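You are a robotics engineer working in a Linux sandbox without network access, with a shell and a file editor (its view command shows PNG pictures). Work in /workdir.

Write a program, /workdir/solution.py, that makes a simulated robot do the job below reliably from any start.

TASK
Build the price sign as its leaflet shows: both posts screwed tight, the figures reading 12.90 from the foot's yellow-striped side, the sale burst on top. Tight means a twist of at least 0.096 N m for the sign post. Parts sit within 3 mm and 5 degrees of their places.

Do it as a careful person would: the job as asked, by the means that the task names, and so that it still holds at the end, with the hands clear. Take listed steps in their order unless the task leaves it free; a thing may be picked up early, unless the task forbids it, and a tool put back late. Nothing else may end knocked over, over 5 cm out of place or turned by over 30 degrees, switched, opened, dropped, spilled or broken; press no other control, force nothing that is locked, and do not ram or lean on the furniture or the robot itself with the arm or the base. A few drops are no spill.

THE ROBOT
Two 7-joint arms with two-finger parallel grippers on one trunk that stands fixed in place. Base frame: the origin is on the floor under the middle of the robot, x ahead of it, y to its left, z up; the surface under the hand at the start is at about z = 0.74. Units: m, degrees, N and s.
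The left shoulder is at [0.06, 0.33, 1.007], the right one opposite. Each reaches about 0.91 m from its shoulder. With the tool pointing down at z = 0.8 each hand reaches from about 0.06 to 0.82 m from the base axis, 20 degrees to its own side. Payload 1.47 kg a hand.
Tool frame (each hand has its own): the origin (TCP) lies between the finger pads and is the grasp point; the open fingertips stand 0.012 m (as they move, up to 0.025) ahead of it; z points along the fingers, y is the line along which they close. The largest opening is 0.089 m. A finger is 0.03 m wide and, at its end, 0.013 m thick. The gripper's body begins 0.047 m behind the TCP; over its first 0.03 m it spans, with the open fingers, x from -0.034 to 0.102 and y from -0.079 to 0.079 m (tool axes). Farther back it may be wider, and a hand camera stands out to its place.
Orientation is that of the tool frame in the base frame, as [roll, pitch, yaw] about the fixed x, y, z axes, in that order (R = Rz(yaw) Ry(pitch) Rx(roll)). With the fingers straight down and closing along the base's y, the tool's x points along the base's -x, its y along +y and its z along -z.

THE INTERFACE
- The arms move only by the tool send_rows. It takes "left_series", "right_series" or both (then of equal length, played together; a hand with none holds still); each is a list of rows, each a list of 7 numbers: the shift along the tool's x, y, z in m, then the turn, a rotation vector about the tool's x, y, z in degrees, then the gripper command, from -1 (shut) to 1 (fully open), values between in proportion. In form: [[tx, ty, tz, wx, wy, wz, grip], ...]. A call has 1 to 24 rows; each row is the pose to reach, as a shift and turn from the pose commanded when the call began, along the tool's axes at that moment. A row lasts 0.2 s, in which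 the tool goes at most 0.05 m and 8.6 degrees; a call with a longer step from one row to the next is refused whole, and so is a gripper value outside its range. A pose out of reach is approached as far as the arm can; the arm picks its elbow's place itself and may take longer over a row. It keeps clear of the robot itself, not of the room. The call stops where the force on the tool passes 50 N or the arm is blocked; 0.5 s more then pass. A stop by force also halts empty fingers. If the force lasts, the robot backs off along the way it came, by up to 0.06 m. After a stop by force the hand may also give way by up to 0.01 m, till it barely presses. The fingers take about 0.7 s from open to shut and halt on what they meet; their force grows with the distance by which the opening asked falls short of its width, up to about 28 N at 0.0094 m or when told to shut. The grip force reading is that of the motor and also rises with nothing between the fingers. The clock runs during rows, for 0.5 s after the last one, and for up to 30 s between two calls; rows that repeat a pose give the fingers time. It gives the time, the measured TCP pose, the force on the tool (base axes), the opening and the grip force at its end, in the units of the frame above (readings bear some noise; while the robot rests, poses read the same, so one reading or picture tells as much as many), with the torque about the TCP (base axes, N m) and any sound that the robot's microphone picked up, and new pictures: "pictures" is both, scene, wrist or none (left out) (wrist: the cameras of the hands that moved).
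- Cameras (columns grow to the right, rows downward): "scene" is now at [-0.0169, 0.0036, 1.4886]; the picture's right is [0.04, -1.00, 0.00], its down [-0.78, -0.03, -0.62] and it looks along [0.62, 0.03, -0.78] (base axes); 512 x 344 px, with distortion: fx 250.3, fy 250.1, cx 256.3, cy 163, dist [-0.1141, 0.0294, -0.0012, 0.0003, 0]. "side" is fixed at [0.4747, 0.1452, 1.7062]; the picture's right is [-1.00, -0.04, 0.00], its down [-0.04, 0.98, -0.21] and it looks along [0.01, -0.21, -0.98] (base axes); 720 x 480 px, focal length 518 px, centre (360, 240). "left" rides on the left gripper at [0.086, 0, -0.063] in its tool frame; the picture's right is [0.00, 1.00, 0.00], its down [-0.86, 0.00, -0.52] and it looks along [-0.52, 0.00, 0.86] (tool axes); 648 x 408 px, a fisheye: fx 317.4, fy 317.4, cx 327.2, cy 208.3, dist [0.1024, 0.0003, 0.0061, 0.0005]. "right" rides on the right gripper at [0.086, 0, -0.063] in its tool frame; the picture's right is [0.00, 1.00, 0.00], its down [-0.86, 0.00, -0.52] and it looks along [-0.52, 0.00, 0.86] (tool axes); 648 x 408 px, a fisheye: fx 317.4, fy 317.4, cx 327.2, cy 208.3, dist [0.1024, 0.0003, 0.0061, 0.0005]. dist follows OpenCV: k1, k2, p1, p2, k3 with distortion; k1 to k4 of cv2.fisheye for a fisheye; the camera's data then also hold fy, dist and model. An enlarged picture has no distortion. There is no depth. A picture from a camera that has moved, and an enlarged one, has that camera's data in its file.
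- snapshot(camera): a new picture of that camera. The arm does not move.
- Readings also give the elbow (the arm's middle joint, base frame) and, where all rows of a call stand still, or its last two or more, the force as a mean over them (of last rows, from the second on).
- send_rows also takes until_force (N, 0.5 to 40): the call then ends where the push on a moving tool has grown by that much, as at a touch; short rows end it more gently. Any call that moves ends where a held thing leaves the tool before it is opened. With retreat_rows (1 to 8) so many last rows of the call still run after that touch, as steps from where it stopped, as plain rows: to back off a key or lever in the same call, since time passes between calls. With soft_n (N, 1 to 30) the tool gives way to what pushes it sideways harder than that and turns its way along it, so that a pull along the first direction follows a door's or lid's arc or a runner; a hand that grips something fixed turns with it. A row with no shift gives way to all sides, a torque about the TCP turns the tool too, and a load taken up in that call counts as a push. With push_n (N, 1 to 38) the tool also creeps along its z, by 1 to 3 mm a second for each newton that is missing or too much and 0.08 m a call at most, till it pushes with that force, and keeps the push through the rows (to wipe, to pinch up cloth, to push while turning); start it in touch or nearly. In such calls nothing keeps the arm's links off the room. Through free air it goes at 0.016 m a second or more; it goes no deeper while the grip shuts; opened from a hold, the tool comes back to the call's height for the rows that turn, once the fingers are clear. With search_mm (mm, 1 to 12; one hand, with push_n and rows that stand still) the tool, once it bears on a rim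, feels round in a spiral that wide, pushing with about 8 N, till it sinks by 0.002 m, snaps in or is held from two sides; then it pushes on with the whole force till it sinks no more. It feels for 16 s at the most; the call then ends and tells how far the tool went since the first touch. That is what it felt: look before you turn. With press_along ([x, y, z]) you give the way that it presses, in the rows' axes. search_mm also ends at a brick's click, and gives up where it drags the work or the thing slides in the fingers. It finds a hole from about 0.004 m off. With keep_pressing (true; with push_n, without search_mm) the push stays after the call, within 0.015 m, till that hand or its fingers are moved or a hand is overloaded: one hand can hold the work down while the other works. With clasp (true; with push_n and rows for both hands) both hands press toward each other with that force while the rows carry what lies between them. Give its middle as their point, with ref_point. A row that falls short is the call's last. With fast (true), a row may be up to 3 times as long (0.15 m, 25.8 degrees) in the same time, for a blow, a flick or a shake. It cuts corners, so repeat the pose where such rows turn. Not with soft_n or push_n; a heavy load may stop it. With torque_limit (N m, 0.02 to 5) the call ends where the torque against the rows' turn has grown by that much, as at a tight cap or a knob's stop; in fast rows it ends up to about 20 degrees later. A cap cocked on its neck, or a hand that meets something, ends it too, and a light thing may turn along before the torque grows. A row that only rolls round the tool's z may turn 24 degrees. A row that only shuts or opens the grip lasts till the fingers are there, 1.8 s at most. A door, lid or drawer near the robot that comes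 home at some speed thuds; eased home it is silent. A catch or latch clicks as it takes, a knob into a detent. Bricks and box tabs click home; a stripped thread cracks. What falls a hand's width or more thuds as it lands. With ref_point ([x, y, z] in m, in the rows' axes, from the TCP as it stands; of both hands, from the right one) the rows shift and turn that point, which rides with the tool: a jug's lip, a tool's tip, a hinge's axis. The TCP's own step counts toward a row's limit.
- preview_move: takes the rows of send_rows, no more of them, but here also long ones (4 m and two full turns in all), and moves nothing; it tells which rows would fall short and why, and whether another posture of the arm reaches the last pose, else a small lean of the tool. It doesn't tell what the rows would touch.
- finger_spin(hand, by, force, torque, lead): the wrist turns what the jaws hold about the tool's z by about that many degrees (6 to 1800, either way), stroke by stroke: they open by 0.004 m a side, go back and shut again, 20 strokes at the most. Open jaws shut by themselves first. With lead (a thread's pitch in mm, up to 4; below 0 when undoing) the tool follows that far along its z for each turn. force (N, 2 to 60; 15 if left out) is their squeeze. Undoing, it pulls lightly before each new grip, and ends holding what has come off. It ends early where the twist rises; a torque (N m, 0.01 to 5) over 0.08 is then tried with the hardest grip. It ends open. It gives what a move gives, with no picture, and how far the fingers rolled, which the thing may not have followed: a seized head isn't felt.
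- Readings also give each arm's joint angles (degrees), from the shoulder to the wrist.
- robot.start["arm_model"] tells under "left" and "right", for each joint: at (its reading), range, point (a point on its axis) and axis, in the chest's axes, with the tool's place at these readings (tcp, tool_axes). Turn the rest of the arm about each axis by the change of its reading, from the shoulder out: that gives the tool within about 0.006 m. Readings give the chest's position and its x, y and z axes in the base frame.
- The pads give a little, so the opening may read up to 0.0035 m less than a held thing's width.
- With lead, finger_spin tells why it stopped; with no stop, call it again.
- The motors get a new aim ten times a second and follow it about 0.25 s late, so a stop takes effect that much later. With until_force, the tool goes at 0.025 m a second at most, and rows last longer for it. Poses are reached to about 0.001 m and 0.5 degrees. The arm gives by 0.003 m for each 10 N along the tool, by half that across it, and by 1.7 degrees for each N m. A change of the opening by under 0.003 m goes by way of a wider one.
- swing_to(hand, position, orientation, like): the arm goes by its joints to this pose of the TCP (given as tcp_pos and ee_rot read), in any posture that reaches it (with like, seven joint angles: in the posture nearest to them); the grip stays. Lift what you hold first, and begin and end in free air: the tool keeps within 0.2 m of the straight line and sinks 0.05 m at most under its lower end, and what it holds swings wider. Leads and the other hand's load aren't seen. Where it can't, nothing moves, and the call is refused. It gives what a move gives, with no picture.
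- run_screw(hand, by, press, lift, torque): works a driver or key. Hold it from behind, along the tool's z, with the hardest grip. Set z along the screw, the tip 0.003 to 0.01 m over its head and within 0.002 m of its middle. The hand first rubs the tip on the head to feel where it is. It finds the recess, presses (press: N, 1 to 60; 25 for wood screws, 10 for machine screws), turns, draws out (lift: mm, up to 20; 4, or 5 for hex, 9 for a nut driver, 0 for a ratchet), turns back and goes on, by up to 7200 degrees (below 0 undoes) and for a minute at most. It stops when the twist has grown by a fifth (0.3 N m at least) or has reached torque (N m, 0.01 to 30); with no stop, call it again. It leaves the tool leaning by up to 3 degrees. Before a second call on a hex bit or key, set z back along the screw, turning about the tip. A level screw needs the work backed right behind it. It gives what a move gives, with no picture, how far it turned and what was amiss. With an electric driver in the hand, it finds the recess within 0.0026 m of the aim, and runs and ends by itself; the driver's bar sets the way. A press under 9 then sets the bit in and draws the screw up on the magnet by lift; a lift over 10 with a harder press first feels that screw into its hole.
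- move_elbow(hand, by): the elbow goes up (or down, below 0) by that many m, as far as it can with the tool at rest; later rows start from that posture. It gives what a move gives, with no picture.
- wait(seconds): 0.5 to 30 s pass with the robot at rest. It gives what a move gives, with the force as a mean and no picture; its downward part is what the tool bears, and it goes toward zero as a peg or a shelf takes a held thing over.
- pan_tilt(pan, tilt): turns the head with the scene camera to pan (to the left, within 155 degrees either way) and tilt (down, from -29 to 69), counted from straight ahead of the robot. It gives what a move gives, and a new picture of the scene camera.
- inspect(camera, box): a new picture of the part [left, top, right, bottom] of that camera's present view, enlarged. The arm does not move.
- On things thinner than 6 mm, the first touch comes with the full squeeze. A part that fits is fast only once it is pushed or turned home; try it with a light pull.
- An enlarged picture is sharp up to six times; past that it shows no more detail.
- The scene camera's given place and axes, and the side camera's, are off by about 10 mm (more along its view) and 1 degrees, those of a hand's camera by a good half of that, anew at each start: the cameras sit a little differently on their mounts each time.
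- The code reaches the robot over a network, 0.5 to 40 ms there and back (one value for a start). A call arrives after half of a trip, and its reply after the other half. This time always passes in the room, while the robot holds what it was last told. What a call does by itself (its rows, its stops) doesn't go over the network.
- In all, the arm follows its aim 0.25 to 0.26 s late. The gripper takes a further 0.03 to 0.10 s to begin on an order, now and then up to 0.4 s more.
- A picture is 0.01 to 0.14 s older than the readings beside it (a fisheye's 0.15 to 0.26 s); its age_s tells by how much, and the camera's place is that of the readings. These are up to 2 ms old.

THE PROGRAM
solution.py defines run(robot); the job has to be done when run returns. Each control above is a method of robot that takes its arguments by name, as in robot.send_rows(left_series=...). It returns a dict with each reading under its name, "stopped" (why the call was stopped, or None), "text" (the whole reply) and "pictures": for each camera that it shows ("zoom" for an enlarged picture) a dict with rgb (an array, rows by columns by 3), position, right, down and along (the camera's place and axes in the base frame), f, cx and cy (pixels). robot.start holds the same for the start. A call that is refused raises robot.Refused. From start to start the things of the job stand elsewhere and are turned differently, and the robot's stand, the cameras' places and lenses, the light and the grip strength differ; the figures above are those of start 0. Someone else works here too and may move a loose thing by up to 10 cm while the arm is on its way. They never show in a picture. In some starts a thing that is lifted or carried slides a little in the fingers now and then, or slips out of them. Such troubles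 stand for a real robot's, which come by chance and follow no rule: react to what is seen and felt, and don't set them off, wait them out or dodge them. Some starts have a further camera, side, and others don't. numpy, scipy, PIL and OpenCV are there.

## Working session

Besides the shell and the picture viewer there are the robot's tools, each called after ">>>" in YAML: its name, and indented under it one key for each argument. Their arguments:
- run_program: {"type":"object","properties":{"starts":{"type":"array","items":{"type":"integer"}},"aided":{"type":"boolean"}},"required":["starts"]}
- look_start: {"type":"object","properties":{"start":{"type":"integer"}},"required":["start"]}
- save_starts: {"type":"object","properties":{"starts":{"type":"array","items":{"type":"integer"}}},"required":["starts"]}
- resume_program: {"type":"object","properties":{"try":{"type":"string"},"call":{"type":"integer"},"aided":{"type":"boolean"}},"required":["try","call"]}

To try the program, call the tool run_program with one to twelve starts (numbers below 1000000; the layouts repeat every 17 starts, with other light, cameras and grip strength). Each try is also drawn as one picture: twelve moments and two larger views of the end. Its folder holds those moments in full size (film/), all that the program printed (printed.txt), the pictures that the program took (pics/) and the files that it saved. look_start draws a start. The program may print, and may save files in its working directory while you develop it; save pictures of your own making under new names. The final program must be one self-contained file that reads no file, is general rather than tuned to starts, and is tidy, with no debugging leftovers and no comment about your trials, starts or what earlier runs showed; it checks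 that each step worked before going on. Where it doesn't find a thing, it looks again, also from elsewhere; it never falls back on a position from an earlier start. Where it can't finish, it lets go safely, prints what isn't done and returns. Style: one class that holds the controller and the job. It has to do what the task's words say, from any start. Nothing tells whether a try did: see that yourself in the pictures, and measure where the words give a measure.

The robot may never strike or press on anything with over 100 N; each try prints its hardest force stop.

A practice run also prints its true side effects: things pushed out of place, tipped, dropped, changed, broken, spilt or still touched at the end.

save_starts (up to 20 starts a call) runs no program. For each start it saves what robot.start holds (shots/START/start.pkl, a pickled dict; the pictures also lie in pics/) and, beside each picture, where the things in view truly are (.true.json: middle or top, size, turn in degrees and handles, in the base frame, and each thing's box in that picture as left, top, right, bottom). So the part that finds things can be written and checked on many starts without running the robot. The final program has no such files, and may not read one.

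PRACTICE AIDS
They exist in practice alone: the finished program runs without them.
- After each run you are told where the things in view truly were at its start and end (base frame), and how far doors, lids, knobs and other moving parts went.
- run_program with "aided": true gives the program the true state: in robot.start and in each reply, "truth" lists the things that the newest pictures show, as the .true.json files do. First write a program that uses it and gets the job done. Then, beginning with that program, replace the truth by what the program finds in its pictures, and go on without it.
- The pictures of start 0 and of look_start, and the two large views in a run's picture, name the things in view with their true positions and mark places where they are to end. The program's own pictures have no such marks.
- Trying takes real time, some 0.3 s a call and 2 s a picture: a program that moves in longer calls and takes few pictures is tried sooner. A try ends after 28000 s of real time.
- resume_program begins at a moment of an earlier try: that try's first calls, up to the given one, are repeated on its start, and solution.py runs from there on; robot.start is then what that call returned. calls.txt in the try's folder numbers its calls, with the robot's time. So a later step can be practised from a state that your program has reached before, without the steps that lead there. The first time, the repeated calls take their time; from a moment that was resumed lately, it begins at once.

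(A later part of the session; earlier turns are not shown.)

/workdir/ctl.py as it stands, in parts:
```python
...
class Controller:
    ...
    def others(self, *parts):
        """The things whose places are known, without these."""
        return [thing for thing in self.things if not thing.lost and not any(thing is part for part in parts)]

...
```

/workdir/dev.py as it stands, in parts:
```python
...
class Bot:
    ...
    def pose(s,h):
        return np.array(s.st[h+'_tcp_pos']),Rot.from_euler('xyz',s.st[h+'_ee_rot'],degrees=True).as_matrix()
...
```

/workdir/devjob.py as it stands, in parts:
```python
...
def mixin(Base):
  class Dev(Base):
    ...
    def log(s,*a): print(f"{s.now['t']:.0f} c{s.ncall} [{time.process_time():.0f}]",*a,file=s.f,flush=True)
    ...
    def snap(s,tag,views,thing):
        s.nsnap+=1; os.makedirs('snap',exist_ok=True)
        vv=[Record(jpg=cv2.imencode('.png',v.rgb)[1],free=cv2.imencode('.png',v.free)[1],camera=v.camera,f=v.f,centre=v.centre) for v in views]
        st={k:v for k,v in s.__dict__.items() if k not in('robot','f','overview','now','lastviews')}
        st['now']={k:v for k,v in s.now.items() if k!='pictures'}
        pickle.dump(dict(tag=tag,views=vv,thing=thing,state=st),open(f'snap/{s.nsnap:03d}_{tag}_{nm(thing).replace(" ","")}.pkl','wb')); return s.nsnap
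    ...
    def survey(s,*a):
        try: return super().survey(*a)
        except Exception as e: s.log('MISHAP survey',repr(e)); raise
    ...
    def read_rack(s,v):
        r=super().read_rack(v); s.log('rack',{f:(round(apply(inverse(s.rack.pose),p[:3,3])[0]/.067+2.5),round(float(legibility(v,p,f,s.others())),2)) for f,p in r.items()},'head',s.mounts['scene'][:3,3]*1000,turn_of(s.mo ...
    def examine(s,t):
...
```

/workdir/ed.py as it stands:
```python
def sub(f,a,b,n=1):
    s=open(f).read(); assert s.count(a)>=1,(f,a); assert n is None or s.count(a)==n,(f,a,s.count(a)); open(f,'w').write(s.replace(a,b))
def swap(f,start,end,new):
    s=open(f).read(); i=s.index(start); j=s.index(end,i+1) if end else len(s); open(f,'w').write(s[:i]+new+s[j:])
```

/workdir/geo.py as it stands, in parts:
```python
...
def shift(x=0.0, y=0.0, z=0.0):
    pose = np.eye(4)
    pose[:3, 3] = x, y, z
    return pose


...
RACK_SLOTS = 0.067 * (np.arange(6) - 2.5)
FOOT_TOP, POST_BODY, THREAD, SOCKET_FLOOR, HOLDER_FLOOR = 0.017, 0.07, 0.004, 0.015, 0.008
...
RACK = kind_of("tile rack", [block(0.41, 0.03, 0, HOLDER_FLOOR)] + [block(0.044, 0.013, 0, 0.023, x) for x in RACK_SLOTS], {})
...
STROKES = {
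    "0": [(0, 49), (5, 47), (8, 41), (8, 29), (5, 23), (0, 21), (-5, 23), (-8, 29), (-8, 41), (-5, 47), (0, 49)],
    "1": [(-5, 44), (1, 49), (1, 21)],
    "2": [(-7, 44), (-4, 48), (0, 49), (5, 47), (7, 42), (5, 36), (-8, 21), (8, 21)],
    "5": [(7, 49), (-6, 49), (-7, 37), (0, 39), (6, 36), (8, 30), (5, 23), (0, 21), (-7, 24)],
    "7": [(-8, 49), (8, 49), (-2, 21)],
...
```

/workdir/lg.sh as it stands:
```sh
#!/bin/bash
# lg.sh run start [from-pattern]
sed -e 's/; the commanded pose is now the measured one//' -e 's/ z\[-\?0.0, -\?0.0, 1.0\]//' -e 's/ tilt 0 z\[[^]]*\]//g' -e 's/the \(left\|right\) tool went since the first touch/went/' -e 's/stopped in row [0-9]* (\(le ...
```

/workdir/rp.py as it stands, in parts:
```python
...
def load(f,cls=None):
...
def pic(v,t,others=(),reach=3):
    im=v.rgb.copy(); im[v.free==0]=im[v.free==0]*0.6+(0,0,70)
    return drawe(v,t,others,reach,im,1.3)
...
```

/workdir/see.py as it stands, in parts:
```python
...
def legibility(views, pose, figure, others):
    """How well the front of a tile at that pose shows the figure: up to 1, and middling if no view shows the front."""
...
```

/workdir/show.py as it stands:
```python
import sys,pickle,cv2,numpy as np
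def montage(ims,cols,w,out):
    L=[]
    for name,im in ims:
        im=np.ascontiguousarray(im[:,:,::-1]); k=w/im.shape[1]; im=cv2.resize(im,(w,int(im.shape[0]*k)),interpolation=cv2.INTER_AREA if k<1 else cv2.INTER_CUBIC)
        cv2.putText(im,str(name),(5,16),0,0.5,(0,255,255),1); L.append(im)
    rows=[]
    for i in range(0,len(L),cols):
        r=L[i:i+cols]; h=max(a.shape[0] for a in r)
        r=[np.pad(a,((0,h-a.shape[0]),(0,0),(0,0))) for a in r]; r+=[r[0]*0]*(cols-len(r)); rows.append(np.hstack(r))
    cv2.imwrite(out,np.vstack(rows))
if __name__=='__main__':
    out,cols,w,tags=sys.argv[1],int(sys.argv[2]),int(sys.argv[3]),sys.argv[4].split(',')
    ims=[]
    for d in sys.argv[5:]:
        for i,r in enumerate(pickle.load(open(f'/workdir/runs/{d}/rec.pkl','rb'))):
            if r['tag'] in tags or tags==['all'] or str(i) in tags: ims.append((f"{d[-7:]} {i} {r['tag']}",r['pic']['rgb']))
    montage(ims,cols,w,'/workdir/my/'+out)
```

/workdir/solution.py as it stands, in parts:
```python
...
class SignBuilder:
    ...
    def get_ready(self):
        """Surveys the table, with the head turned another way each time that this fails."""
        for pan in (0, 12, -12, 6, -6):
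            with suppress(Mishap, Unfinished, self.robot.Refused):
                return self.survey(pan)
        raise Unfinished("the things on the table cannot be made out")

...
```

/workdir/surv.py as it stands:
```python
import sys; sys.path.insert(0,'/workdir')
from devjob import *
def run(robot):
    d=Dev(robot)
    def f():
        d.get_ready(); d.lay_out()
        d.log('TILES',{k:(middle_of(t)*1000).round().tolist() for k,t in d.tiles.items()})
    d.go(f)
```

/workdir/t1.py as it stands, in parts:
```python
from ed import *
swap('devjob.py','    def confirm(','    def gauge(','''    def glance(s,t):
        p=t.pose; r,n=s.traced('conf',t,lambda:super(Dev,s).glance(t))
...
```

>>> run_program:
  starts: [1000,1001,1002,1003,1004]

```text
start 1000: the program ran to its end; ended at 858 s after 549 calls; force stops 0; side effects: none; picture: runs/025_start1000/film.png
truly, at the start (base frame, m): sign foot middle [0.662, 0.082, 0.754], turned -18.0 degrees; figure rail middle [0.644, -0.07, 0.759], turned 138.0 degrees; figure one tile middle [0.518, -0.042, 0.776], turned -45.0 degrees; figure two tile middle [0.661, -0.184, 0.776], turned -45.0 degrees; figure nine tile middle [0.471, 0.005, 0.776], turned -45.0 degrees; figure zero tile middle [0.566, -0.09, 0.776], turned -45.0 degrees; sale burst middle [0.82, -0.064, 0.812], turned -45.0 degrees; sign post middle [0.507, 0.175, 0.789], turned -45.0 degrees; sign post middle [0.564, 0.231, 0.789], turned -45.0 degrees; figure seven tile middle [0.613, -0.137, 0.776], turned -45.0 degrees; figure five tile middle [0.424, 0.052, 0.776], turned -45.0 degrees
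truly, at the end (base frame, m): sign foot middle [0.625, 0.08, 0.754], turned -10.0 degrees; figure rail middle [0.624, 0.081, 0.847], turned 170.0 degrees; figure one tile middle [0.548, 0.094, 0.87], turned -11.0 degrees; figure two tile middle [0.591, 0.087, 0.87], turned -10.0 degrees; figure nine tile middle [0.657, 0.074, 0.87], turned -10.0 degrees; figure zero tile middle [0.701, 0.066, 0.87], turned -11.0 degrees; sale burst middle [0.624, 0.081, 0.907], turned -10.0 degrees; sign post middle [0.684, 0.069, 0.799], turned -59.0 degrees; sign post middle [0.566, 0.091, 0.799], turned -64.0 degrees
truly, parts that move: pink tray left inner wall turns from 90 (shut) to 0 (open) degrees: 0 at the start, 0 to 0 on the way, 0 at the end; pink tray left wall top turns from 90 (shut) to 0 (open) degrees: 0 at the start, 0 to 0 on the way, 0 at the end; pink tray left front ear turns from 90 (shut) to 0 (open) degrees: 0 at the start, 0 to 0 on the way, 0 at the end; pink tray left outer wall turns from 90 (shut) to 0 (open) degrees: 0 at the start, 0 to 0 on the way, 0 at the end; pink tray left back ear turns from 90 (shut) to 0 (open) degrees: 0 at the start, 0 to 0 on the way, 0 at the end
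The sign is built.

start 1001: the program ran to its end; ended at 790 s after 520 calls; force stops 0; side effects: none; picture: runs/025_start1001/film.png
truly, at the start (base frame, m): sign foot middle [0.616, 0.147, 0.754], turned 77.0 degrees; figure rail middle [0.697, -0.101, 0.759], turned 123.0 degrees; figure one tile middle [0.483, -0.007, 0.776], turned -45.0 degrees; figure two tile middle [0.625, -0.149, 0.776], turned -45.0 degrees; figure nine tile middle [0.436, 0.04, 0.776], turned -45.0 degrees; figure zero tile middle [0.53, -0.054, 0.776], turned -45.0 degrees; sale burst middle [0.784, -0.029, 0.812], turned -45.0 degrees; sign post middle [0.472, 0.21, 0.789], turned -45.0 degrees; sign post middle [0.528, 0.267, 0.789], turned -45.0 degrees; figure seven tile middle [0.578, -0.102, 0.776], turned -45.0 degrees; figure five tile middle [0.388, 0.088, 0.776], turned -45.0 degrees; price sign leaflet middle [0.814, 0.276, 0.873], turned -45.0 degrees
truly, at the end (base frame, m): sign foot middle [0.616, 0.148, 0.754], turned 77.0 degrees; figure rail middle [0.616, 0.148, 0.847], turned 77.0 degrees; figure one tile middle [0.598, 0.072, 0.87], turned 77.0 degrees; figure two tile middle [0.608, 0.114, 0.87], turned 77.0 degrees; figure nine tile middle [0.623, 0.181, 0.87], turned 77.0 degrees; figure zero tile middle [0.633, 0.224, 0.87], turned 77.0 degrees; sale burst middle [0.617, 0.147, 0.907], turned 77.0 degrees; sign post middle [0.63, 0.206, 0.799], turned 25.0 degrees; sign post middle [0.602, 0.089, 0.799], turned 175.0 degrees; figure five tile middle [0.388, 0.088, 0.776], turned -45.0 degrees
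truly, parts that move: pink tray left inner wall turns from 90 (shut) to 0 (open) degrees: 0 at the start, 0 to 0 on the way, 0 at the end; pink tray left wall top turns from 90 (shut) to 0 (open) degrees: 0 at the start, 0 to 0 on the way, 0 at the end; pink tray left outer wall turns from 90 (shut) to 0 (open) degrees: 0 at the start, 0 to 0 on the way, 0 at the end; pink tray left front ear turns from 90 (shut) to 0 (open) degrees: 0 at the start, 0 to 0 on the way, 0 at the end; pink tray left back ear turns from 90 (shut) to 0 (open) degrees: 0 at the start, 0 to 0 on the way, 0 at the end; pink tray front wall turns from 90 (shut) to 0 (open) degrees: 0 at the start, 0 to 0 on the way, 0 at the end
The sign is built.

start 1002: the program ran to its end; ended at 1011 s after 667 calls; force stops 0; side effects: none; picture: runs/025_start1002/film.png
truly, at the start (base frame, m): sign foot middle [0.712, 0.024, 0.754], turned -35.0 degrees; figure rail middle [0.632, -0.061, 0.759], turned -53.0 degrees; figure one tile middle [0.518, -0.113, 0.776], turned -45.0 degrees; figure two tile middle [0.66, -0.255, 0.776], turned -45.0 degrees; figure nine tile middle [0.471, -0.066, 0.776], turned -45.0 degrees; figure zero tile middle [0.566, -0.16, 0.776], turned -45.0 degrees; sale burst middle [0.82, -0.135, 0.812], turned -45.0 degrees; sign post middle [0.507, 0.104, 0.789], turned -45.0 degrees; sign post middle [0.564, 0.161, 0.789], turned -45.0 degrees; figure five tile middle [0.424, -0.018, 0.776], turned -45.0 degrees; figure seven tile middle [0.613, -0.208, 0.776], turned -45.0 degrees
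truly, at the end (base frame, m): sign foot middle [0.614, -0.007, 0.754], turned -1.0 degrees; figure rail middle [0.613, -0.007, 0.847], turned 179.0 degrees; figure one tile middle [0.535, -0.008, 0.87], turned -1.0 degrees; figure two tile middle [0.579, -0.007, 0.87], turned -1.0 degrees; figure nine tile middle [0.647, -0.01, 0.87], turned -1.0 degrees; figure zero tile middle [0.691, -0.01, 0.87], turned -1.0 degrees; sale burst middle [0.613, -0.007, 0.907], turned -1.0 degrees; sign post middle [0.674, -0.008, 0.799], turned -23.0 degrees; sign post middle [0.554, -0.006, 0.799], turned 101.0 degrees
truly, parts that move: pink tray left inner wall turns from 90 (shut) to 0 (open) degrees: 0 at the start, 0 to 0 on the way, 0 at the end; pink tray left wall top turns from 90 (shut) to 0 (open) degrees: 0 at the start, 0 to 0 on the way, 0 at the end; pink tray left front ear turns from 90 (shut) to 0 (open) degrees: 0 at the start, 0 to 0 on the way, 0 at the end; pink tray left outer wall turns from 90 (shut) to 0 (open) degrees: 0 at the start, 0 to 0 on the way, 0 at the end; pink tray left back ear turns from 90 (shut) to 0 (open) degrees: 0 at the start, 0 to 0 on the way, 0 at the end
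The sign is built.

start 1003: the program ran to its end; ended at 560 s after 586 calls; force stops 0; side effects: none; picture: runs/025_start1003/film.png
truly, at the start (base frame, m): sign foot middle [0.521, 0.07, 0.754], turned 167.0 degrees; figure rail middle [0.541, -0.136, 0.759], turned -46.0 degrees; figure one tile middle [0.412, -0.078, 0.776], turned -45.0 degrees; figure two tile middle [0.554, -0.22, 0.776], turned -45.0 degrees; figure nine tile middle [0.365, -0.03, 0.776], turned -45.0 degrees; figure zero tile middle [0.46, -0.125, 0.776], turned -45.0 degrees; sale burst middle [0.714, -0.099, 0.812], turned -45.0 degrees; sign post middle [0.401, 0.139, 0.789], turned -45.0 degrees; sign post middle [0.457, 0.196, 0.789], turned -45.0 degrees; figure seven tile middle [0.507, -0.172, 0.776], turned -45.0 degrees; figure five tile middle [0.318, 0.017, 0.776], turned -45.0 degrees; price sign leaflet middle [0.727, 0.207, 0.873], turned -47.0 degrees
truly, at the end (base frame, m): sign foot middle [0.521, 0.07, 0.754], turned 167.0 degrees; figure rail middle [0.541, -0.136, 0.759], turned -46.0 degrees; figure one tile middle [0.412, -0.078, 0.776], turned -45.0 degrees; figure two tile middle [0.554, -0.22, 0.776], turned -45.0 degrees; figure nine tile middle [0.365, -0.03, 0.776], turned -45.0 degrees; figure zero tile middle [0.46, -0.125, 0.776], turned -45.0 degrees; sale burst middle [0.714, -0.099, 0.812], turned -45.0 degrees; sign post middle [0.401, 0.139, 0.789], turned -45.0 degrees; sign post middle [0.457, 0.196, 0.789], turned -45.0 degrees; figure seven tile middle [0.507, -0.172, 0.776], turned -45.0 degrees
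truly, parts that move: pink tray left inner wall turns from 90 (shut) to 0 (open) degrees: 0 at the start, 0 to 0 on the way, 0 at the end; pink tray left wall top turns from 90 (shut) to 0 (open) degrees: 0 at the start, 0 to 0 on the way, 0 at the end; pink tray left front ear turns from 90 (shut) to 0 (open) degrees: 0 at the start, 0 to 0 on the way, 0 at the end; pink tray left outer wall turns from 90 (shut) to 0 (open) degrees: 0 at the start, 0 to 0 on the way, 0 at the end; pink tray left back ear turns from 90 (shut) to 0 (open) degrees: 0 at the start, 0 to 0 on the way, 0 at the end
Not done, because the things on the table cannot be made out. Still to be fitted: everything.

start 1004: the program ran to its end; ended at 933 s after 609 calls; force stops 0; side effects: none; picture: runs/025_start1004/film.png
truly, at the start (base frame, m): sign foot middle [0.718, 0.163, 0.754], turned -55.0 degrees; figure rail middle [0.605, 0.07, 0.759], turned 151.0 degrees; figure one tile middle [0.554, -0.007, 0.776], turned -45.0 degrees; figure two tile middle [0.696, -0.149, 0.776], turned -45.0 degrees; figure nine tile middle [0.506, 0.04, 0.776], turned -45.0 degrees; figure zero tile middle [0.601, -0.054, 0.776], turned -45.0 degrees; sale burst middle [0.855, -0.029, 0.812], turned -45.0 degrees; sign post middle [0.542, 0.21, 0.789], turned -45.0 degrees; sign post middle [0.599, 0.267, 0.789], turned -45.0 degrees; figure five tile middle [0.459, 0.088, 0.776], turned -45.0 degrees; figure seven tile middle [0.648, -0.102, 0.776], turned -45.0 degrees
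truly, at the end (base frame, m): sign foot middle [0.651, 0.111, 0.754], turned -7.0 degrees; figure rail middle [0.651, 0.112, 0.847], turned 173.0 degrees; figure one tile middle [0.573, 0.121, 0.87], turned -7.0 degrees; figure two tile middle [0.617, 0.116, 0.87], turned -7.0 degrees; figure nine tile middle [0.685, 0.107, 0.87], turned -7.0 degrees; figure zero tile middle [0.728, 0.102, 0.87], turned -7.0 degrees; sale burst middle [0.651, 0.111, 0.907], turned -8.0 degrees; sign post middle [0.711, 0.104, 0.799], turned 88.0 degrees; sign post middle [0.592, 0.119, 0.799], turned 121.0 degrees
truly, parts that move: pink tray left inner wall turns from 90 (shut) to 0 (open) degrees: 0 at the start, 0 to 0 on the way, 0 at the end; pink tray left wall top turns from 90 (shut) to 0 (open) degrees: 0 at the start, 0 to 0 on the way, 0 at the end; pink tray left front ear turns from 90 (shut) to 0 (open) degrees: 0 at the start, 0 to 0 on the way, 0 at the end; pink tray left outer wall turns from 90 (shut) to 0 (open) degrees: 0 at the start, 0 to 0 on the way, 0 at the end; pink tray left back ear turns from 90 (shut) to 0 (open) degrees: 0 at the start, 0 to 0 on the way, 0 at the end
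The sign is built.
```

```bash
cd /workdir && python - <<'E'
from ed import *
sub('devjob.py','''        r=super().read_rack(v); s.log(''','''        s.snap('rack',v,s.rack)
        r=super().read_rack(v); s.log(''')
sub('surv.py','d.get_ready()','d.survey()')
E
cp surv.py solution.py; ls runs/025_start1003/pics | head -40 | tr '\n' ' '
```

```text
000_left.json 000_left.png 000_right.json 000_right.png 000_scene.json 000_scene.png 000_side.json 000_side.png 005_scene.json 005_scene.png 006_zoom.json 006_zoom.png 007_scene.json 007_scene.png 008_zoom.json 008_zoom.png 009_zoom.json 009_zoom.png 010_zoom.json 010_zoom.png 011_zoom.json 011_zoom.png 012_zoom.json 012_zoom.png 013_zoom.json 013_zoom.png 014_zoom.json 014_zoom.png 015_zoom.json 015_zoom.png 016_zoom.json 016_zoom.png 017_zoom.json 017_zoom.png 018_zoom.json 018_zoom.png 019_zoom.json 019_zoom.png 020_zoom.json 020_zoom.png 
```

>>> run_program:
  starts: [1003,26,27,28,29,31,32,34]
  aided: true

```text
start 1003: the program ran to its end; ended at 110 s after 121 calls; force stops 0; side effects: none; picture: runs/026_start1003/film.png
truly, at the start (base frame, m): sign foot middle [0.521, 0.07, 0.754], turned 167.0 degrees; figure rail middle [0.541, -0.136, 0.759], turned -46.0 degrees; figure one tile middle [0.412, -0.078, 0.776], turned -45.0 degrees; figure two tile middle [0.554, -0.22, 0.776], turned -45.0 degrees; figure nine tile middle [0.365, -0.03, 0.776], turned -45.0 degrees; figure zero tile middle [0.46, -0.125, 0.776], turned -45.0 degrees; sale burst middle [0.714, -0.099, 0.812], turned -45.0 degrees; sign post middle [0.401, 0.139, 0.789], turned -45.0 degrees; sign post middle [0.457, 0.196, 0.789], turned -45.0 degrees; figure seven tile middle [0.507, -0.172, 0.776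], turned -45.0 degrees; figure five tile middle [0.318, 0.017, 0.776], turned -45.0 degrees; price sign leaflet middle [0.727, 0.207, 0.873], turned -47.0 degrees
truly, at the end (base frame, m): sign foot middle [0.521, 0.07, 0.754], turned 167.0 degrees; figure rail middle [0.541, -0.136, 0.759], turned -46.0 degrees; figure one tile middle [0.412, -0.078, 0.776], turned -45.0 degrees; figure two tile middle [0.554, -0.22, 0.776], turned -45.0 degrees; figure nine tile middle [0.365, -0.03, 0.776], turned -45.0 degrees; figure zero tile middle [0.46, -0.125, 0.776], turned -45.0 degrees; sale burst middle [0.714, -0.099, 0.812], turned -45.0 degrees; sign post middle [0.401, 0.139, 0.789], turned -45.0 degrees; sign post middle [0.457, 0.196, 0.789], turned -45.0 degrees; figure seven tile middle [0.507, -0.172, 0.776], turned -45.0 degrees
truly, parts that move: pink tray left inner wall turns from 90 (shut) to 0 (open) degrees: 0 at the start, 0 to 0 on the way, 0 at the end; pink tray left wall top turns from 90 (shut) to 0 (open) degrees: 0 at the start, 0 to 0 on the way, 0 at the end; pink tray left front ear turns from 90 (shut) to 0 (open) degrees: 0 at the start, 0 to 0 on the way, 0 at the end; pink tray left outer wall turns from 90 (shut) to 0 (open) degrees: 0 at the start, 0 to 0 on the way, 0 at the end; pink tray left back ear turns from 90 (shut) to 0 (open) degrees: 0 at the start, 0 to 0 on the way, 0 at the end
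EXC Mishap('the figures cannot be read')

start 26: the program ran to its end; ended at 110 s after 116 calls; force stops 0; side effects: none; picture: runs/026_start26/film.png
truly, at the start (base frame, m): sign foot middle [0.52, 0.064, 0.754], turned 54.0 degrees; figure rail middle [0.708, -0.154, 0.759], turned -41.0 degrees; figure one tile middle [0.483, -0.078, 0.776], turned -45.0 degrees; figure two tile middle [0.625, -0.22, 0.776], turned -45.0 degrees; figure nine tile middle [0.436, -0.03, 0.776], turned -45.0 degrees; figure zero tile middle [0.53, -0.125, 0.776], turned -45.0 degrees; sale burst middle [0.784, -0.099, 0.812], turned -45.0 degrees; sign post middle [0.472, 0.139, 0.789], turned -45.0 degrees; sign post middle [0.528, 0.196, 0.789], turned -45.0 degrees; figure five tile middle [0.388, 0.017, 0.776], turned -45.0 degrees; figure seven tile middle [0.578, -0.172, 0.776], turned -45.0 degrees; price sign leaflet middle [0.753, 0.186, 0.873], turned -52.0 degrees
truly, at the end (base frame, m): sign foot middle [0.52, 0.064, 0.754], turned 54.0 degrees; figure rail middle [0.708, -0.154, 0.759], turned -41.0 degrees; figure one tile middle [0.483, -0.078, 0.776], turned -45.0 degrees; figure two tile middle [0.625, -0.22, 0.776], turned -45.0 degrees; figure nine tile middle [0.436, -0.03, 0.776], turned -45.0 degrees; figure zero tile middle [0.53, -0.125, 0.776], turned -45.0 degrees; sale burst middle [0.784, -0.099, 0.812], turned -45.0 degrees; sign post middle [0.472, 0.139, 0.789], turned -45.0 degrees; sign post middle [0.528, 0.196, 0.789], turned -45.0 degrees
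truly, parts that move: pink tray left inner wall turns from 90 (shut) to 0 (open) degrees: 0 at the start, 0 to 0 on the way, 0 at the end; pink tray left wall top turns from 90 (shut) to 0 (open) degrees: 0 at the start, 0 to 0 on the way, 0 at the end; pink tray left outer wall turns from 90 (shut) to 0 (open) degrees: 0 at the start, 0 to 0 on the way, 0 at the end; pink tray left front ear turns from 90 (shut) to 0 (open) degrees: 0 at the start, 0 to 0 on the way, 0 at the end; pink tray left back ear turns from 90 (shut) to 0 (open) degrees: 0 at the start, 0 to 0 on the way, 0 at the end

start 27: the program ran to its end; ended at 113 s after 117 calls; force stops 0; side effects: none; picture: runs/026_start27/film.png
truly, at the start (base frame, m): sign foot middle [0.646, 0.058, 0.754], turned -39.0 degrees; figure rail middle [0.615, -0.12, 0.759], turned -65.0 degrees; figure one tile middle [0.448, -0.113, 0.776], turned -45.0 degrees; figure two tile middle [0.59, -0.255, 0.776], turned -45.0 degrees; figure nine tile middle [0.4, -0.066, 0.776], turned -45.0 degrees; figure zero tile middle [0.495, -0.16, 0.776], turned -45.0 degrees; sale burst middle [0.749, -0.135, 0.812], turned -45.0 degrees; sign post middle [0.436, 0.104, 0.789], turned -45.0 degrees; sign post middle [0.493, 0.161, 0.789], turned -45.0 degrees; figure five tile middle [0.353, -0.018, 0.776], turned -45.0 degrees; figure seven tile middle [0.542, -0.208, 0.776], turned -45.0 degrees; price sign leaflet middle [0.778, 0.17, 0.873], turned -45.0 degrees
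truly, at the end (base frame, m): sign foot middle [0.646, 0.058, 0.754], turned -39.0 degrees; figure rail middle [0.615, -0.12, 0.759], turned -65.0 degrees; figure one tile middle [0.448, -0.113, 0.776], turned -45.0 degrees; figure two tile middle [0.59, -0.255, 0.776], turned -45.0 degrees; figure nine tile middle [0.4, -0.066, 0.776], turned -45.0 degrees; figure zero tile middle [0.495, -0.16, 0.776], turned -45.0 degrees; sale burst middle [0.749, -0.135, 0.812], turned -45.0 degrees; sign post middle [0.436, 0.104, 0.789], turned -45.0 degrees; sign post middle [0.493, 0.161, 0.789], turned -45.0 degrees; figure seven tile middle [0.542, -0.208, 0.776], turned -45.0 degrees
truly, parts that move: pink tray left inner wall turns from 90 (shut) to 0 (open) degrees: 0 at the start, 0 to 0 on the way, 0 at the end; pink tray left wall top turns from 90 (shut) to 0 (open) degrees: 0 at the start, 0 to 0 on the way, 0 at the end; pink tray left front ear turns from 90 (shut) to 0 (open) degrees: 0 at the start, 0 to 0 on the way, 0 at the end; pink tray left outer wall turns from 90 (shut) to 0 (open) degrees: 0 at the start, 0 to 0 on the way, 0 at the end; pink tray left back ear turns from 90 (shut) to 0 (open) degrees: 0 at the start, 0 to 0 on the way, 0 at the end

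start 28: the program ran to its end; ended at 128 s after 115 calls; force stops 0; side effects: none; picture: runs/026_start28/film.png
truly, at the start (base frame, m): sign foot middle [0.689, 0.127, 0.754], turned 142.0 degrees; figure rail middle [0.645, 0.013, 0.759], turned 125.0 degrees; figure one tile middle [0.518, -0.042, 0.776], turned -45.0 degrees; figure two tile middle [0.661, -0.184, 0.776], turned -45.0 degrees; figure nine tile middle [0.471, 0.005, 0.776], turned -45.0 degrees; figure zero tile middle [0.566, -0.09, 0.776], turned -45.0 degrees; sale burst middle [0.82, -0.064, 0.812], turned -45.0 degrees; sign post middle [0.507, 0.175, 0.789], turned -45.0 degrees; sign post middle [0.564, 0.231, 0.789], turned -45.0 degrees; figure five tile middle [0.424, 0.052, 0.776], turned -45.0 degrees; figure seven tile middle [0.613, -0.137, 0.776], turned -45.0 degrees
truly, at the end (base frame, m): sign foot middle [0.689, 0.127, 0.754], turned 142.0 degrees; figure rail middle [0.645, 0.013, 0.759], turned 125.0 degrees; figure one tile middle [0.518, -0.042, 0.776], turned -45.0 degrees; figure two tile middle [0.661, -0.184, 0.776], turned -45.0 degrees; figure nine tile middle [0.471, 0.005, 0.776], turned -45.0 degrees; figure zero tile middle [0.566, -0.09, 0.776], turned -45.0 degrees; sale burst middle [0.82, -0.064, 0.812], turned -45.0 degrees; sign post middle [0.507, 0.175, 0.789], turned -45.0 degrees; sign post middle [0.564, 0.231, 0.789], turned -45.0 degrees
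truly, parts that move: pink tray left inner wall turns from 90 (shut) to 0 (open) degrees: 0 at the start, 0 to 0 on the way, 0 at the end; pink tray left wall top turns from 90 (shut) to 0 (open) degrees: 0 at the start, 0 to 0 on the way, 0 at the end; pink tray left front ear turns from 90 (shut) to 0 (open) degrees: 0 at the start, 0 to 0 on the way, 0 at the end; pink tray left outer wall turns from 90 (shut) to 0 (open) degrees: 0 at the start, 0 to 0 on the way, 0 at the end; pink tray left back ear turns from 90 (shut) to 0 (open) degrees: 0 at the start, 0 to 0 on the way, 0 at the end

start 29: the program ran to its end; ended at 122 s after 116 calls; force stops 0; side effects: none; picture: runs/026_start29/film.png
truly, at the start (base frame, m): sign foot middle [0.628, 0.076, 0.754], turned 165.0 degrees; figure rail middle [0.76, -0.141, 0.759], turned -73.0 degrees; figure one tile middle [0.518, -0.042, 0.776], turned -45.0 degrees; figure two tile middle [0.661, -0.184, 0.776], turned -45.0 degrees; figure nine tile middle [0.471, 0.005, 0.776], turned -45.0 degrees; figure zero tile middle [0.566, -0.09, 0.776], turned -45.0 degrees; sale burst middle [0.82, -0.064, 0.812], turned -45.0 degrees; sign post middle [0.507, 0.175, 0.789], turned -45.0 degrees; sign post middle [0.564, 0.231, 0.789], turned -45.0 degrees; figure seven tile middle [0.613, -0.137, 0.776], turned -45.0 degrees; figure five tile middle [0.424, 0.052, 0.776], turned -45.0 degrees
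truly, at the end (base frame, m): sign foot middle [0.628, 0.076, 0.754], turned 165.0 degrees; figure rail middle [0.76, -0.141, 0.759], turned -73.0 degrees; figure one tile middle [0.518, -0.042, 0.776], turned -45.0 degrees; figure two tile middle [0.661, -0.184, 0.776], turned -45.0 degrees; figure nine tile middle [0.471, 0.005, 0.776], turned -45.0 degrees; figure zero tile middle [0.566, -0.09, 0.776], turned -45.0 degrees; sale burst middle [0.82, -0.064, 0.812], turned -45.0 degrees; sign post middle [0.507, 0.175, 0.789], turned -45.0 degrees; sign post middle [0.564, 0.231, 0.789], turned -45.0 degrees
truly, parts that move: pink tray left inner wall turns from 90 (shut) to 0 (open) degrees: 0 at the start, 0 to 0 on the way, 0 at the end; pink tray left wall top turns from 90 (shut) to 0 (open) degrees: 0 at the start, 0 to 0 on the way, 0 at the end; pink tray left front ear turns from 90 (shut) to 0 (open) degrees: 0 at the start, 0 to 0 on the way, 0 at the end; pink tray left outer wall turns from 90 (shut) to 0 (open) degrees: 0 at the start, 0 to 0 on the way, 0 at the end; pink tray left back ear turns from 90 (shut) to 0 (open) degrees: 0 at the start, 0 to 0 on the way, 0 at the end; pink tray front wall turns from 90 (shut) to 0 (open) degrees: 0 at the start, 0 to 0 on the way, 0 at the end

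start 31: the program ran to its end; ended at 132 s after 113 calls; force stops 0; side effects: none; picture: runs/026_start31/film.png
truly, at the start (base frame, m): sign foot middle [0.662, 0.082, 0.754], turned -18.0 degrees; figure rail middle [0.644, -0.07, 0.759], turned 138.0 degrees; figure one tile middle [0.518, -0.042, 0.776], turned -45.0 degrees; figure two tile middle [0.661, -0.184, 0.776], turned -45.0 degrees; figure nine tile middle [0.471, 0.005, 0.776], turned -45.0 degrees; figure zero tile middle [0.566, -0.09, 0.776], turned -45.0 degrees; sale burst middle [0.82, -0.064, 0.812], turned -45.0 degrees; sign post middle [0.507, 0.175, 0.789], turned -45.0 degrees; sign post middle [0.564, 0.231, 0.789], turned -45.0 degrees; figure seven tile middle [0.613, -0.137, 0.776], turned -45.0 degrees; figure five tile middle [0.424, 0.052, 0.776], turned -45.0 degrees
truly, at the end (base frame, m): sign foot middle [0.662, 0.082, 0.754], turned -18.0 degrees; figure rail middle [0.644, -0.07, 0.759], turned 138.0 degrees; figure one tile middle [0.518, -0.042, 0.776], turned -45.0 degrees; figure two tile middle [0.661, -0.184, 0.776], turned -45.0 degrees; figure nine tile middle [0.471, 0.005, 0.776], turned -45.0 degrees; figure zero tile middle [0.566, -0.09, 0.776], turned -45.0 degrees; sale burst middle [0.82, -0.064, 0.812], turned -45.0 degrees; sign post middle [0.507, 0.175, 0.789], turned -45.0 degrees; sign post middle [0.564, 0.231, 0.789], turned -45.0 degrees
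truly, parts that move: pink tray left inner wall turns from 90 (shut) to 0 (open) degrees: 0 at the start, 0 to 0 on the way, 0 at the end; pink tray left wall top turns from 90 (shut) to 0 (open) degrees: 0 at the start, 0 to 0 on the way, 0 at the end; pink tray left front ear turns from 90 (shut) to 0 (open) degrees: 0 at the start, 0 to 0 on the way, 0 at the end; pink tray left outer wall turns from 90 (shut) to 0 (open) degrees: 0 at the start, 0 to 0 on the way, 0 at the end; pink tray left back ear turns from 90 (shut) to 0 (open) degrees: 0 at the start, 0 to 0 on the way, 0 at the end

start 32: the program ran to its end; ended at 119 s after 121 calls; force stops 0; side effects: none; picture: runs/026_start32/film.png
truly, at the start (base frame, m): sign foot middle [0.616, 0.147, 0.754], turned 77.0 degrees; figure rail middle [0.697, -0.101, 0.759], turned 123.0 degrees; figure one tile middle [0.483, -0.007, 0.776], turned -45.0 degrees; figure two tile middle [0.625, -0.149, 0.776], turned -45.0 degrees; figure nine tile middle [0.436, 0.04, 0.776], turned -45.0 degrees; figure zero tile middle [0.53, -0.054, 0.776], turned -45.0 degrees; sale burst middle [0.784, -0.029, 0.812], turned -45.0 degrees; sign post middle [0.472, 0.21, 0.789], turned -45.0 degrees; sign post middle [0.528, 0.267, 0.789], turned -45.0 degrees; figure seven tile middle [0.578, -0.102, 0.776], turned -45.0 degrees; figure five tile middle [0.388, 0.088, 0.776], turned -45.0 degrees; price sign leaflet middle [0.814, 0.276, 0.873], turned -45.0 degrees
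truly, at the end (base frame, m): sign foot middle [0.616, 0.147, 0.754], turned 77.0 degrees; figure rail middle [0.697, -0.101, 0.759], turned 123.0 degrees; figure one tile middle [0.483, -0.007, 0.776], turned -45.0 degrees; figure two tile middle [0.625, -0.149, 0.776], turned -45.0 degrees; figure nine tile middle [0.436, 0.04, 0.776], turned -45.0 degrees; figure zero tile middle [0.53, -0.054, 0.776], turned -45.0 degrees; sale burst middle [0.784, -0.029, 0.812], turned -45.0 degrees; sign post middle [0.472, 0.21, 0.789], turned -45.0 degrees; sign post middle [0.528, 0.267, 0.789], turned -45.0 degrees; figure five tile middle [0.388, 0.088, 0.776], turned -45.0 degrees
truly, parts that move: pink tray left inner wall turns from 90 (shut) to 0 (open) degrees: 0 at the start, 0 to 0 on the way, 0 at the end; pink tray left wall top turns from 90 (shut) to 0 (open) degrees: 0 at the start, 0 to 0 on the way, 0 at the end; pink tray left front ear turns from 90 (shut) to 0 (open) degrees: 0 at the start, 0 to 0 on the way, 0 at the end; pink tray left outer wall turns from 90 (shut) to 0 (open) degrees: 0 at the start, 0 to 0 on the way, 0 at the end; pink tray left back ear turns from 90 (shut) to 0 (open) degrees: 0 at the start, 0 to 0 on the way, 0 at the end

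start 34: the program ran to its end; ended at 116 s after 121 calls; force stops 0; side effects: none; picture: runs/026_start34/film.png
truly, at the start (base frame, m): sign foot middle [0.521, 0.07, 0.754], turned 167.0 degrees; figure rail middle [0.541, -0.136, 0.759], turned -46.0 degrees; figure one tile middle [0.412, -0.078, 0.776], turned -45.0 degrees; figure two tile middle [0.554, -0.22, 0.776], turned -45.0 degrees; figure nine tile middle [0.365, -0.03, 0.776], turned -45.0 degrees; figure zero tile middle [0.46, -0.125, 0.776], turned -45.0 degrees; sale burst middle [0.714, -0.099, 0.812], turned -45.0 degrees; sign post middle [0.401, 0.139, 0.789], turned -45.0 degrees; sign post middle [0.457, 0.196, 0.789], turned -45.0 degrees; figure five tile middle [0.318, 0.017, 0.776], turned -45.0 degrees; figure seven tile middle [0.507, -0.172, 0.776], turned -45.0 degrees; price sign leaflet middle [0.727, 0.207, 0.873], turned -47.0 degrees
truly, at the end (base frame, m): sign foot middle [0.521, 0.07, 0.754], turned 167.0 degrees; figure rail middle [0.541, -0.136, 0.759], turned -46.0 degrees; figure one tile middle [0.412, -0.078, 0.776], turned -45.0 degrees; figure two tile middle [0.554, -0.22, 0.776], turned -45.0 degrees; figure nine tile middle [0.365, -0.03, 0.776], turned -45.0 degrees; figure zero tile middle [0.46, -0.125, 0.776], turned -45.0 degrees; sale burst middle [0.714, -0.099, 0.812], turned -45.0 degrees; sign post middle [0.401, 0.139, 0.789], turned -45.0 degrees; sign post middle [0.457, 0.196, 0.789], turned -45.0 degrees; figure seven tile middle [0.507, -0.172, 0.776], turned -45.0 degrees
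truly, parts that move: pink tray left inner wall turns from 90 (shut) to 0 (open) degrees: 0 at the start, 0 to 0 on the way, 0 at the end; pink tray left wall top turns from 90 (shut) to 0 (open) degrees: 0 at the start, 0 to 0 on the way, 0 at the end; pink tray left front ear turns from 90 (shut) to 0 (open) degrees: 0 at the start, 0 to 0 on the way, 0 at the end; pink tray left outer wall turns from 90 (shut) to 0 (open) degrees: 0 at the start, 0 to 0 on the way, 0 at the end; pink tray left back ear turns from 90 (shut) to 0 (open) degrees: 0 at the start, 0 to 0 on the way, 0 at the end
```

```bash
cd /workdir; for s in 1003 26 27 28 29 31 32 34; do ./lg.sh 26 $s 170 | grep "rack \|cal \|exam\|likely" | cut -d' ' -f4- | grep -v "^cal.*\[0.9[0-9], 0.[89][0-9]*, 0.[89]"; done; cat > t4.py <<'E'
from rp import *
f=glob.glob(f'runs/026_start{sys.argv[1]}/snap/*_rack_*')[0]
j,t,vs=load(f)
for flip in RACK.flips:
    poses=[j.rack.pose@flip@shift(x,0,HOLDER_FLOOR) for x in RACK_SLOTS]
    print(np.array([[legibility(vs,p,fig,j.others()) for p in poses] for fig in STROKES]).round(2).tolist())
    print([[round(float(max(legibility([v],p,fig,j.others()) for fig in STROKES)),2) for v in vs] for p in poses])
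montage([(str(i),pic(v,j.rack,j.others(j.rack))) for i,v in enumerate(vs)],4,400,'/workdir/my/a.png')
E
python t4.py 1003
```

```text
likely pair of posts [(0.72, [418, 150, 786])]
cal 2 left 7 [ 1. 0.9 -4.3] [-0.47, 0.45, -0.15] [0.98, 0.74, 0.85] | err [ 0.4 -0.9 0.5] 0.6 | err [-0.1 -0.6 0.5] 0.1
likely pair of posts [(0.8, [426, 168, 786]), (0.43, [360, 153, 786])]
exam 3 pair of posts l True 3 share 0.96 [429.2 167.8 740. ] yaw -135.0 
exam 4 burst in its stand l True 3 share 0.94 [ 711.3 -101.6 740. ] yaw 135.1 z[-0.0, 0.04, 1.0] 
likely pair of posts [(0.45, [517, 131, 786])]
likely pair of posts [(0.43, [508, 131, 786]), (0.42, [476, 100, 786])]
exam 3 pair of posts l True 3 share 0.77 [499.8 167.8 740. ] yaw -134.9 
exam 4 burst in its stand l True 3 share 0.98 [ 782.5 -101.7 740.1] yaw 135.0 z[-0.0, 0.04, 1.0] 
rack {'0': (2, 0.94), '1': (3, 0.96), '2': (0, 0.88), '5': (5, 0.89), '7': (1, 0.91), '9': (4, 0.92)} head [0.1 1. 5.6] [-0.4 -0.1 -0.4]
likely pair of posts [(0.74, [457, 135, 786])]
likely pair of posts [(0.76, [465, 133, 786]), (0.41, [526, 141, 786])]
exam 3 pair of posts l True 3 share 0.96 [464.5 132.2 740. ] yaw -134.9 
exam 4 burst in its stand l True 3 share 0.98 [ 747.3 -136.9 740. ] yaw 135.1 z[0.0, 0.04, 1.0] 
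rack {'0': (2, 0.92), '1': (3, 0.94), '2': (0, 0.86), '5': (5, 0.85), '7': (1, 0.9), '9': (4, 0.92)} head [-1.6 -4. 12.4] [ 0.1 0.1 -0.4]
likely pair of posts [(0.68, [540, 200, 786])]
likely pair of posts [(0.71, [537, 201, 786]), (0.53, [579, 191, 786])]
exam 3 pair of posts l True 3 share 0.92 [535.4 203.3 740. ] yaw -135.1 
exam 4 burst in its stand l True 3 share 0.91 [817.9 -66.2 740. ] yaw -45.0 z[-0.0, -0.04, 1.0] 
rack {'0': (2, 0.94), '1': (3, 0.96), '2': (0, 0.86), '5': (5, 0.83), '7': (1, 0.93), '9': (4, 0.92)} head [-2.2 -1.3 3.1] [-0.2 -0.1 -0.4]
likely pair of posts [(0.4, [519, 125, 786])]
likely pair of posts [(0.56, [535, 203, 786]), (0.4, [530, 143, 786])]
exam 3 pair of posts l True 3 share 0.89 [535.4 203.1 740. ] yaw -135.0 
exam 4 burst in its stand l True 3 share 0.89 [817.7 -66.3 740. ] yaw -45.1 z[-0.0, -0.04, 1.0] 
rack {'0': (2, 0.93), '1': (3, 0.95), '2': (0, 0.88), '5': (5, 0.88), '7': (1, 0.91), '9': (4, 0.9)} head [-4.7 -4. 21.6] [ 0.1 -0.9 -0.1]
likely pair of posts [(0.42, [489, 214, 786])]
likely pair of posts [(0.43, [535, 201, 786]), (0.41, [540, 152, 786])]
exam 3 pair of posts l True 3 share 0.96 [535.4 202.9 740. ] yaw -135.2 
exam 4 burst in its stand l True 3 share 0.90 [817.9 -66.2 740. ] yaw 135.0 z[0.0, 0.04, 1.0] 
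rack {'0': (3, 0.91), '1': (2, 0.93), '2': (5, 0.86), '5': (0, 0.85), '7': (4, 0.91), '9': (1, 0.89)} head [-2.5 -1.4 2.6] [-0.1 0.3 0.4]
likely pair of posts [(0.73, [497, 255, 786])]
likely pair of posts [(0.71, [500, 239, 786]), (0.41, [501, 183, 786])]
exam 3 pair of posts l True 3 share 0.94 [499.7 238.5 740. ] yaw -135.0 
exam 4 burst in its stand l True 3 share 0.91 [782.5 -30.8 740. ] yaw 134.9 z[-0.0, 0.04, 1.0] 
rack {'0': (3, 0.91), '1': (2, 0.94), '2': (5, 0.85), '5': (0, 0.9), '7': (4, 0.93), '9': (1, 0.89)} head [ 1.3 -2. 2.9] [0. 0.9 0. ]
likely pair of posts [(0.8, [412, 160, 786])]
likely pair of posts [(0.79, [428, 168, 786]), (0.43, [384, 175, 786])]
exam 3 pair of posts l True 3 share 0.92 [429.4 167.8 740. ] yaw -135.0 
exam 4 burst in its stand l True 3 share 0.94 [ 711.2 -101.8 740. ] yaw 135.0 z[0.0, 0.04, 1.0] 
rack {'0': (3, 0.93), '1': (2, 0.95), '2': (5, 0.81), '5': (0, 0.88), '7': (4, 0.95), '9': (1, 0.92)} head [-4.5 -3.9 6.7] [0.5 0. 1. ]
[[-0.0, -0.01, -0.01, 0.0, 0.08, 0.12], [-0.0, -0.01, -0.01, 0.0, 0.01, 0.0], [0.05, 0.13, 0.07, 0.05, 0.15, 0.01], [-0.0, -0.01, -0.01, 0.0, 0.0, 0.0], [-0.0, -0.02, -0.01, 0.0, 0.17, 0.0], [-0.0, -0.01, -0.01, 0.0, 0.04, 0.0]]
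[[0.4, 0.4, 0.4, 0.4, 0.4, 0.4, 0.4, 0.4, 0.4, 0.04, 0.05, 0.02, 0.4, 0.4, 0.4, 0.4], [0.4, 0.13, 0.4, 0.4, 0.07, 0.4, 0.4, 0.4, 0.1, 0.06, 0.09, 0.04, 0.4, 0.4, 0.4, 0.4], [0.4, 0.07, 0.4, 0.4, 0.4, 0.4, 0.4, 0.4, 0.06, 0.04, 0.07, 0.03, 0.4, 0.4, 0.4, 0.4], [0.4, 0.04, 0.4, 0.4, 0.03, 0.4, 0.4, 0.4, 0.03, 0.04, 0.05, 0.01, 0.4, 0.4, 0.4, 0.4], [0.4, 0.17, 0.4, 0.4, 0.02, 0.4, 0.4, 0.4, 0.02, 0.04, 0.4, 0.06, 0.4, 0.4, 0.4, 0.4], [0.4, 0.4, 0.4, 0.4, 0.01, 0.4, 0.4, 0.4, 0.4, 0.4, 0.4, 0.12, 0.4, 0.4, 0.4, 0.4]]
[[0.27, 0.72, 0.08, 0.93, 0.34, 0.4], [0.16, 0.13, 0.95, 0.03, 0.4, 0.4], [0.23, 0.53, 0.3, 0.42, 0.59, 0.4], [0.22, 0.6, 0.18, 0.54, 0.31, 0.4], [0.01, 0.34, 0.38, 0.25, 0.91, 0.4], [0.36, 0.91, 0.2, 0.68, 0.42, 0.4]]
[[0.4, 0.4, 0.4, 0.4, 0.4, 0.4, 0.4, 0.4, 0.4, 0.4, 0.4, 0.4, 0.4, 0.4, 0.4, 0.36], [0.4, 0.4, 0.9, 0.4, 0.4, 0.4, 0.4, 0.91, 0.4, 0.4, 0.4, 0.4, 0.4, 0.4, 0.55, 0.57], [0.4, 0.4, 0.95, 0.4, 0.4, 0.4, 0.4, 0.95, 0.4, 0.4, 0.4, 0.4, 0.4, 0.4, 0.92, 0.92], [0.4, 0.4, 0.93, 0.4, 0.4, 0.4, 0.4, 0.92, 0.4, 0.4, 0.4, 0.4, 0.4, 0.4, 0.86, 0.87], [0.4, 0.4, 0.89, 0.4, 0.4, 0.4, 0.4, 0.91, 0.4, 0.4, 0.4, 0.4, 0.4, 0.4, 0.89, 0.89], [0.4, 0.4, 0.4, 0.4, 0.4, 0.4, 0.4, 0.4, 0.4, 0.4, 0.4, 0.4, 0.4, 0.4, 0.4, 0.4]]
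```

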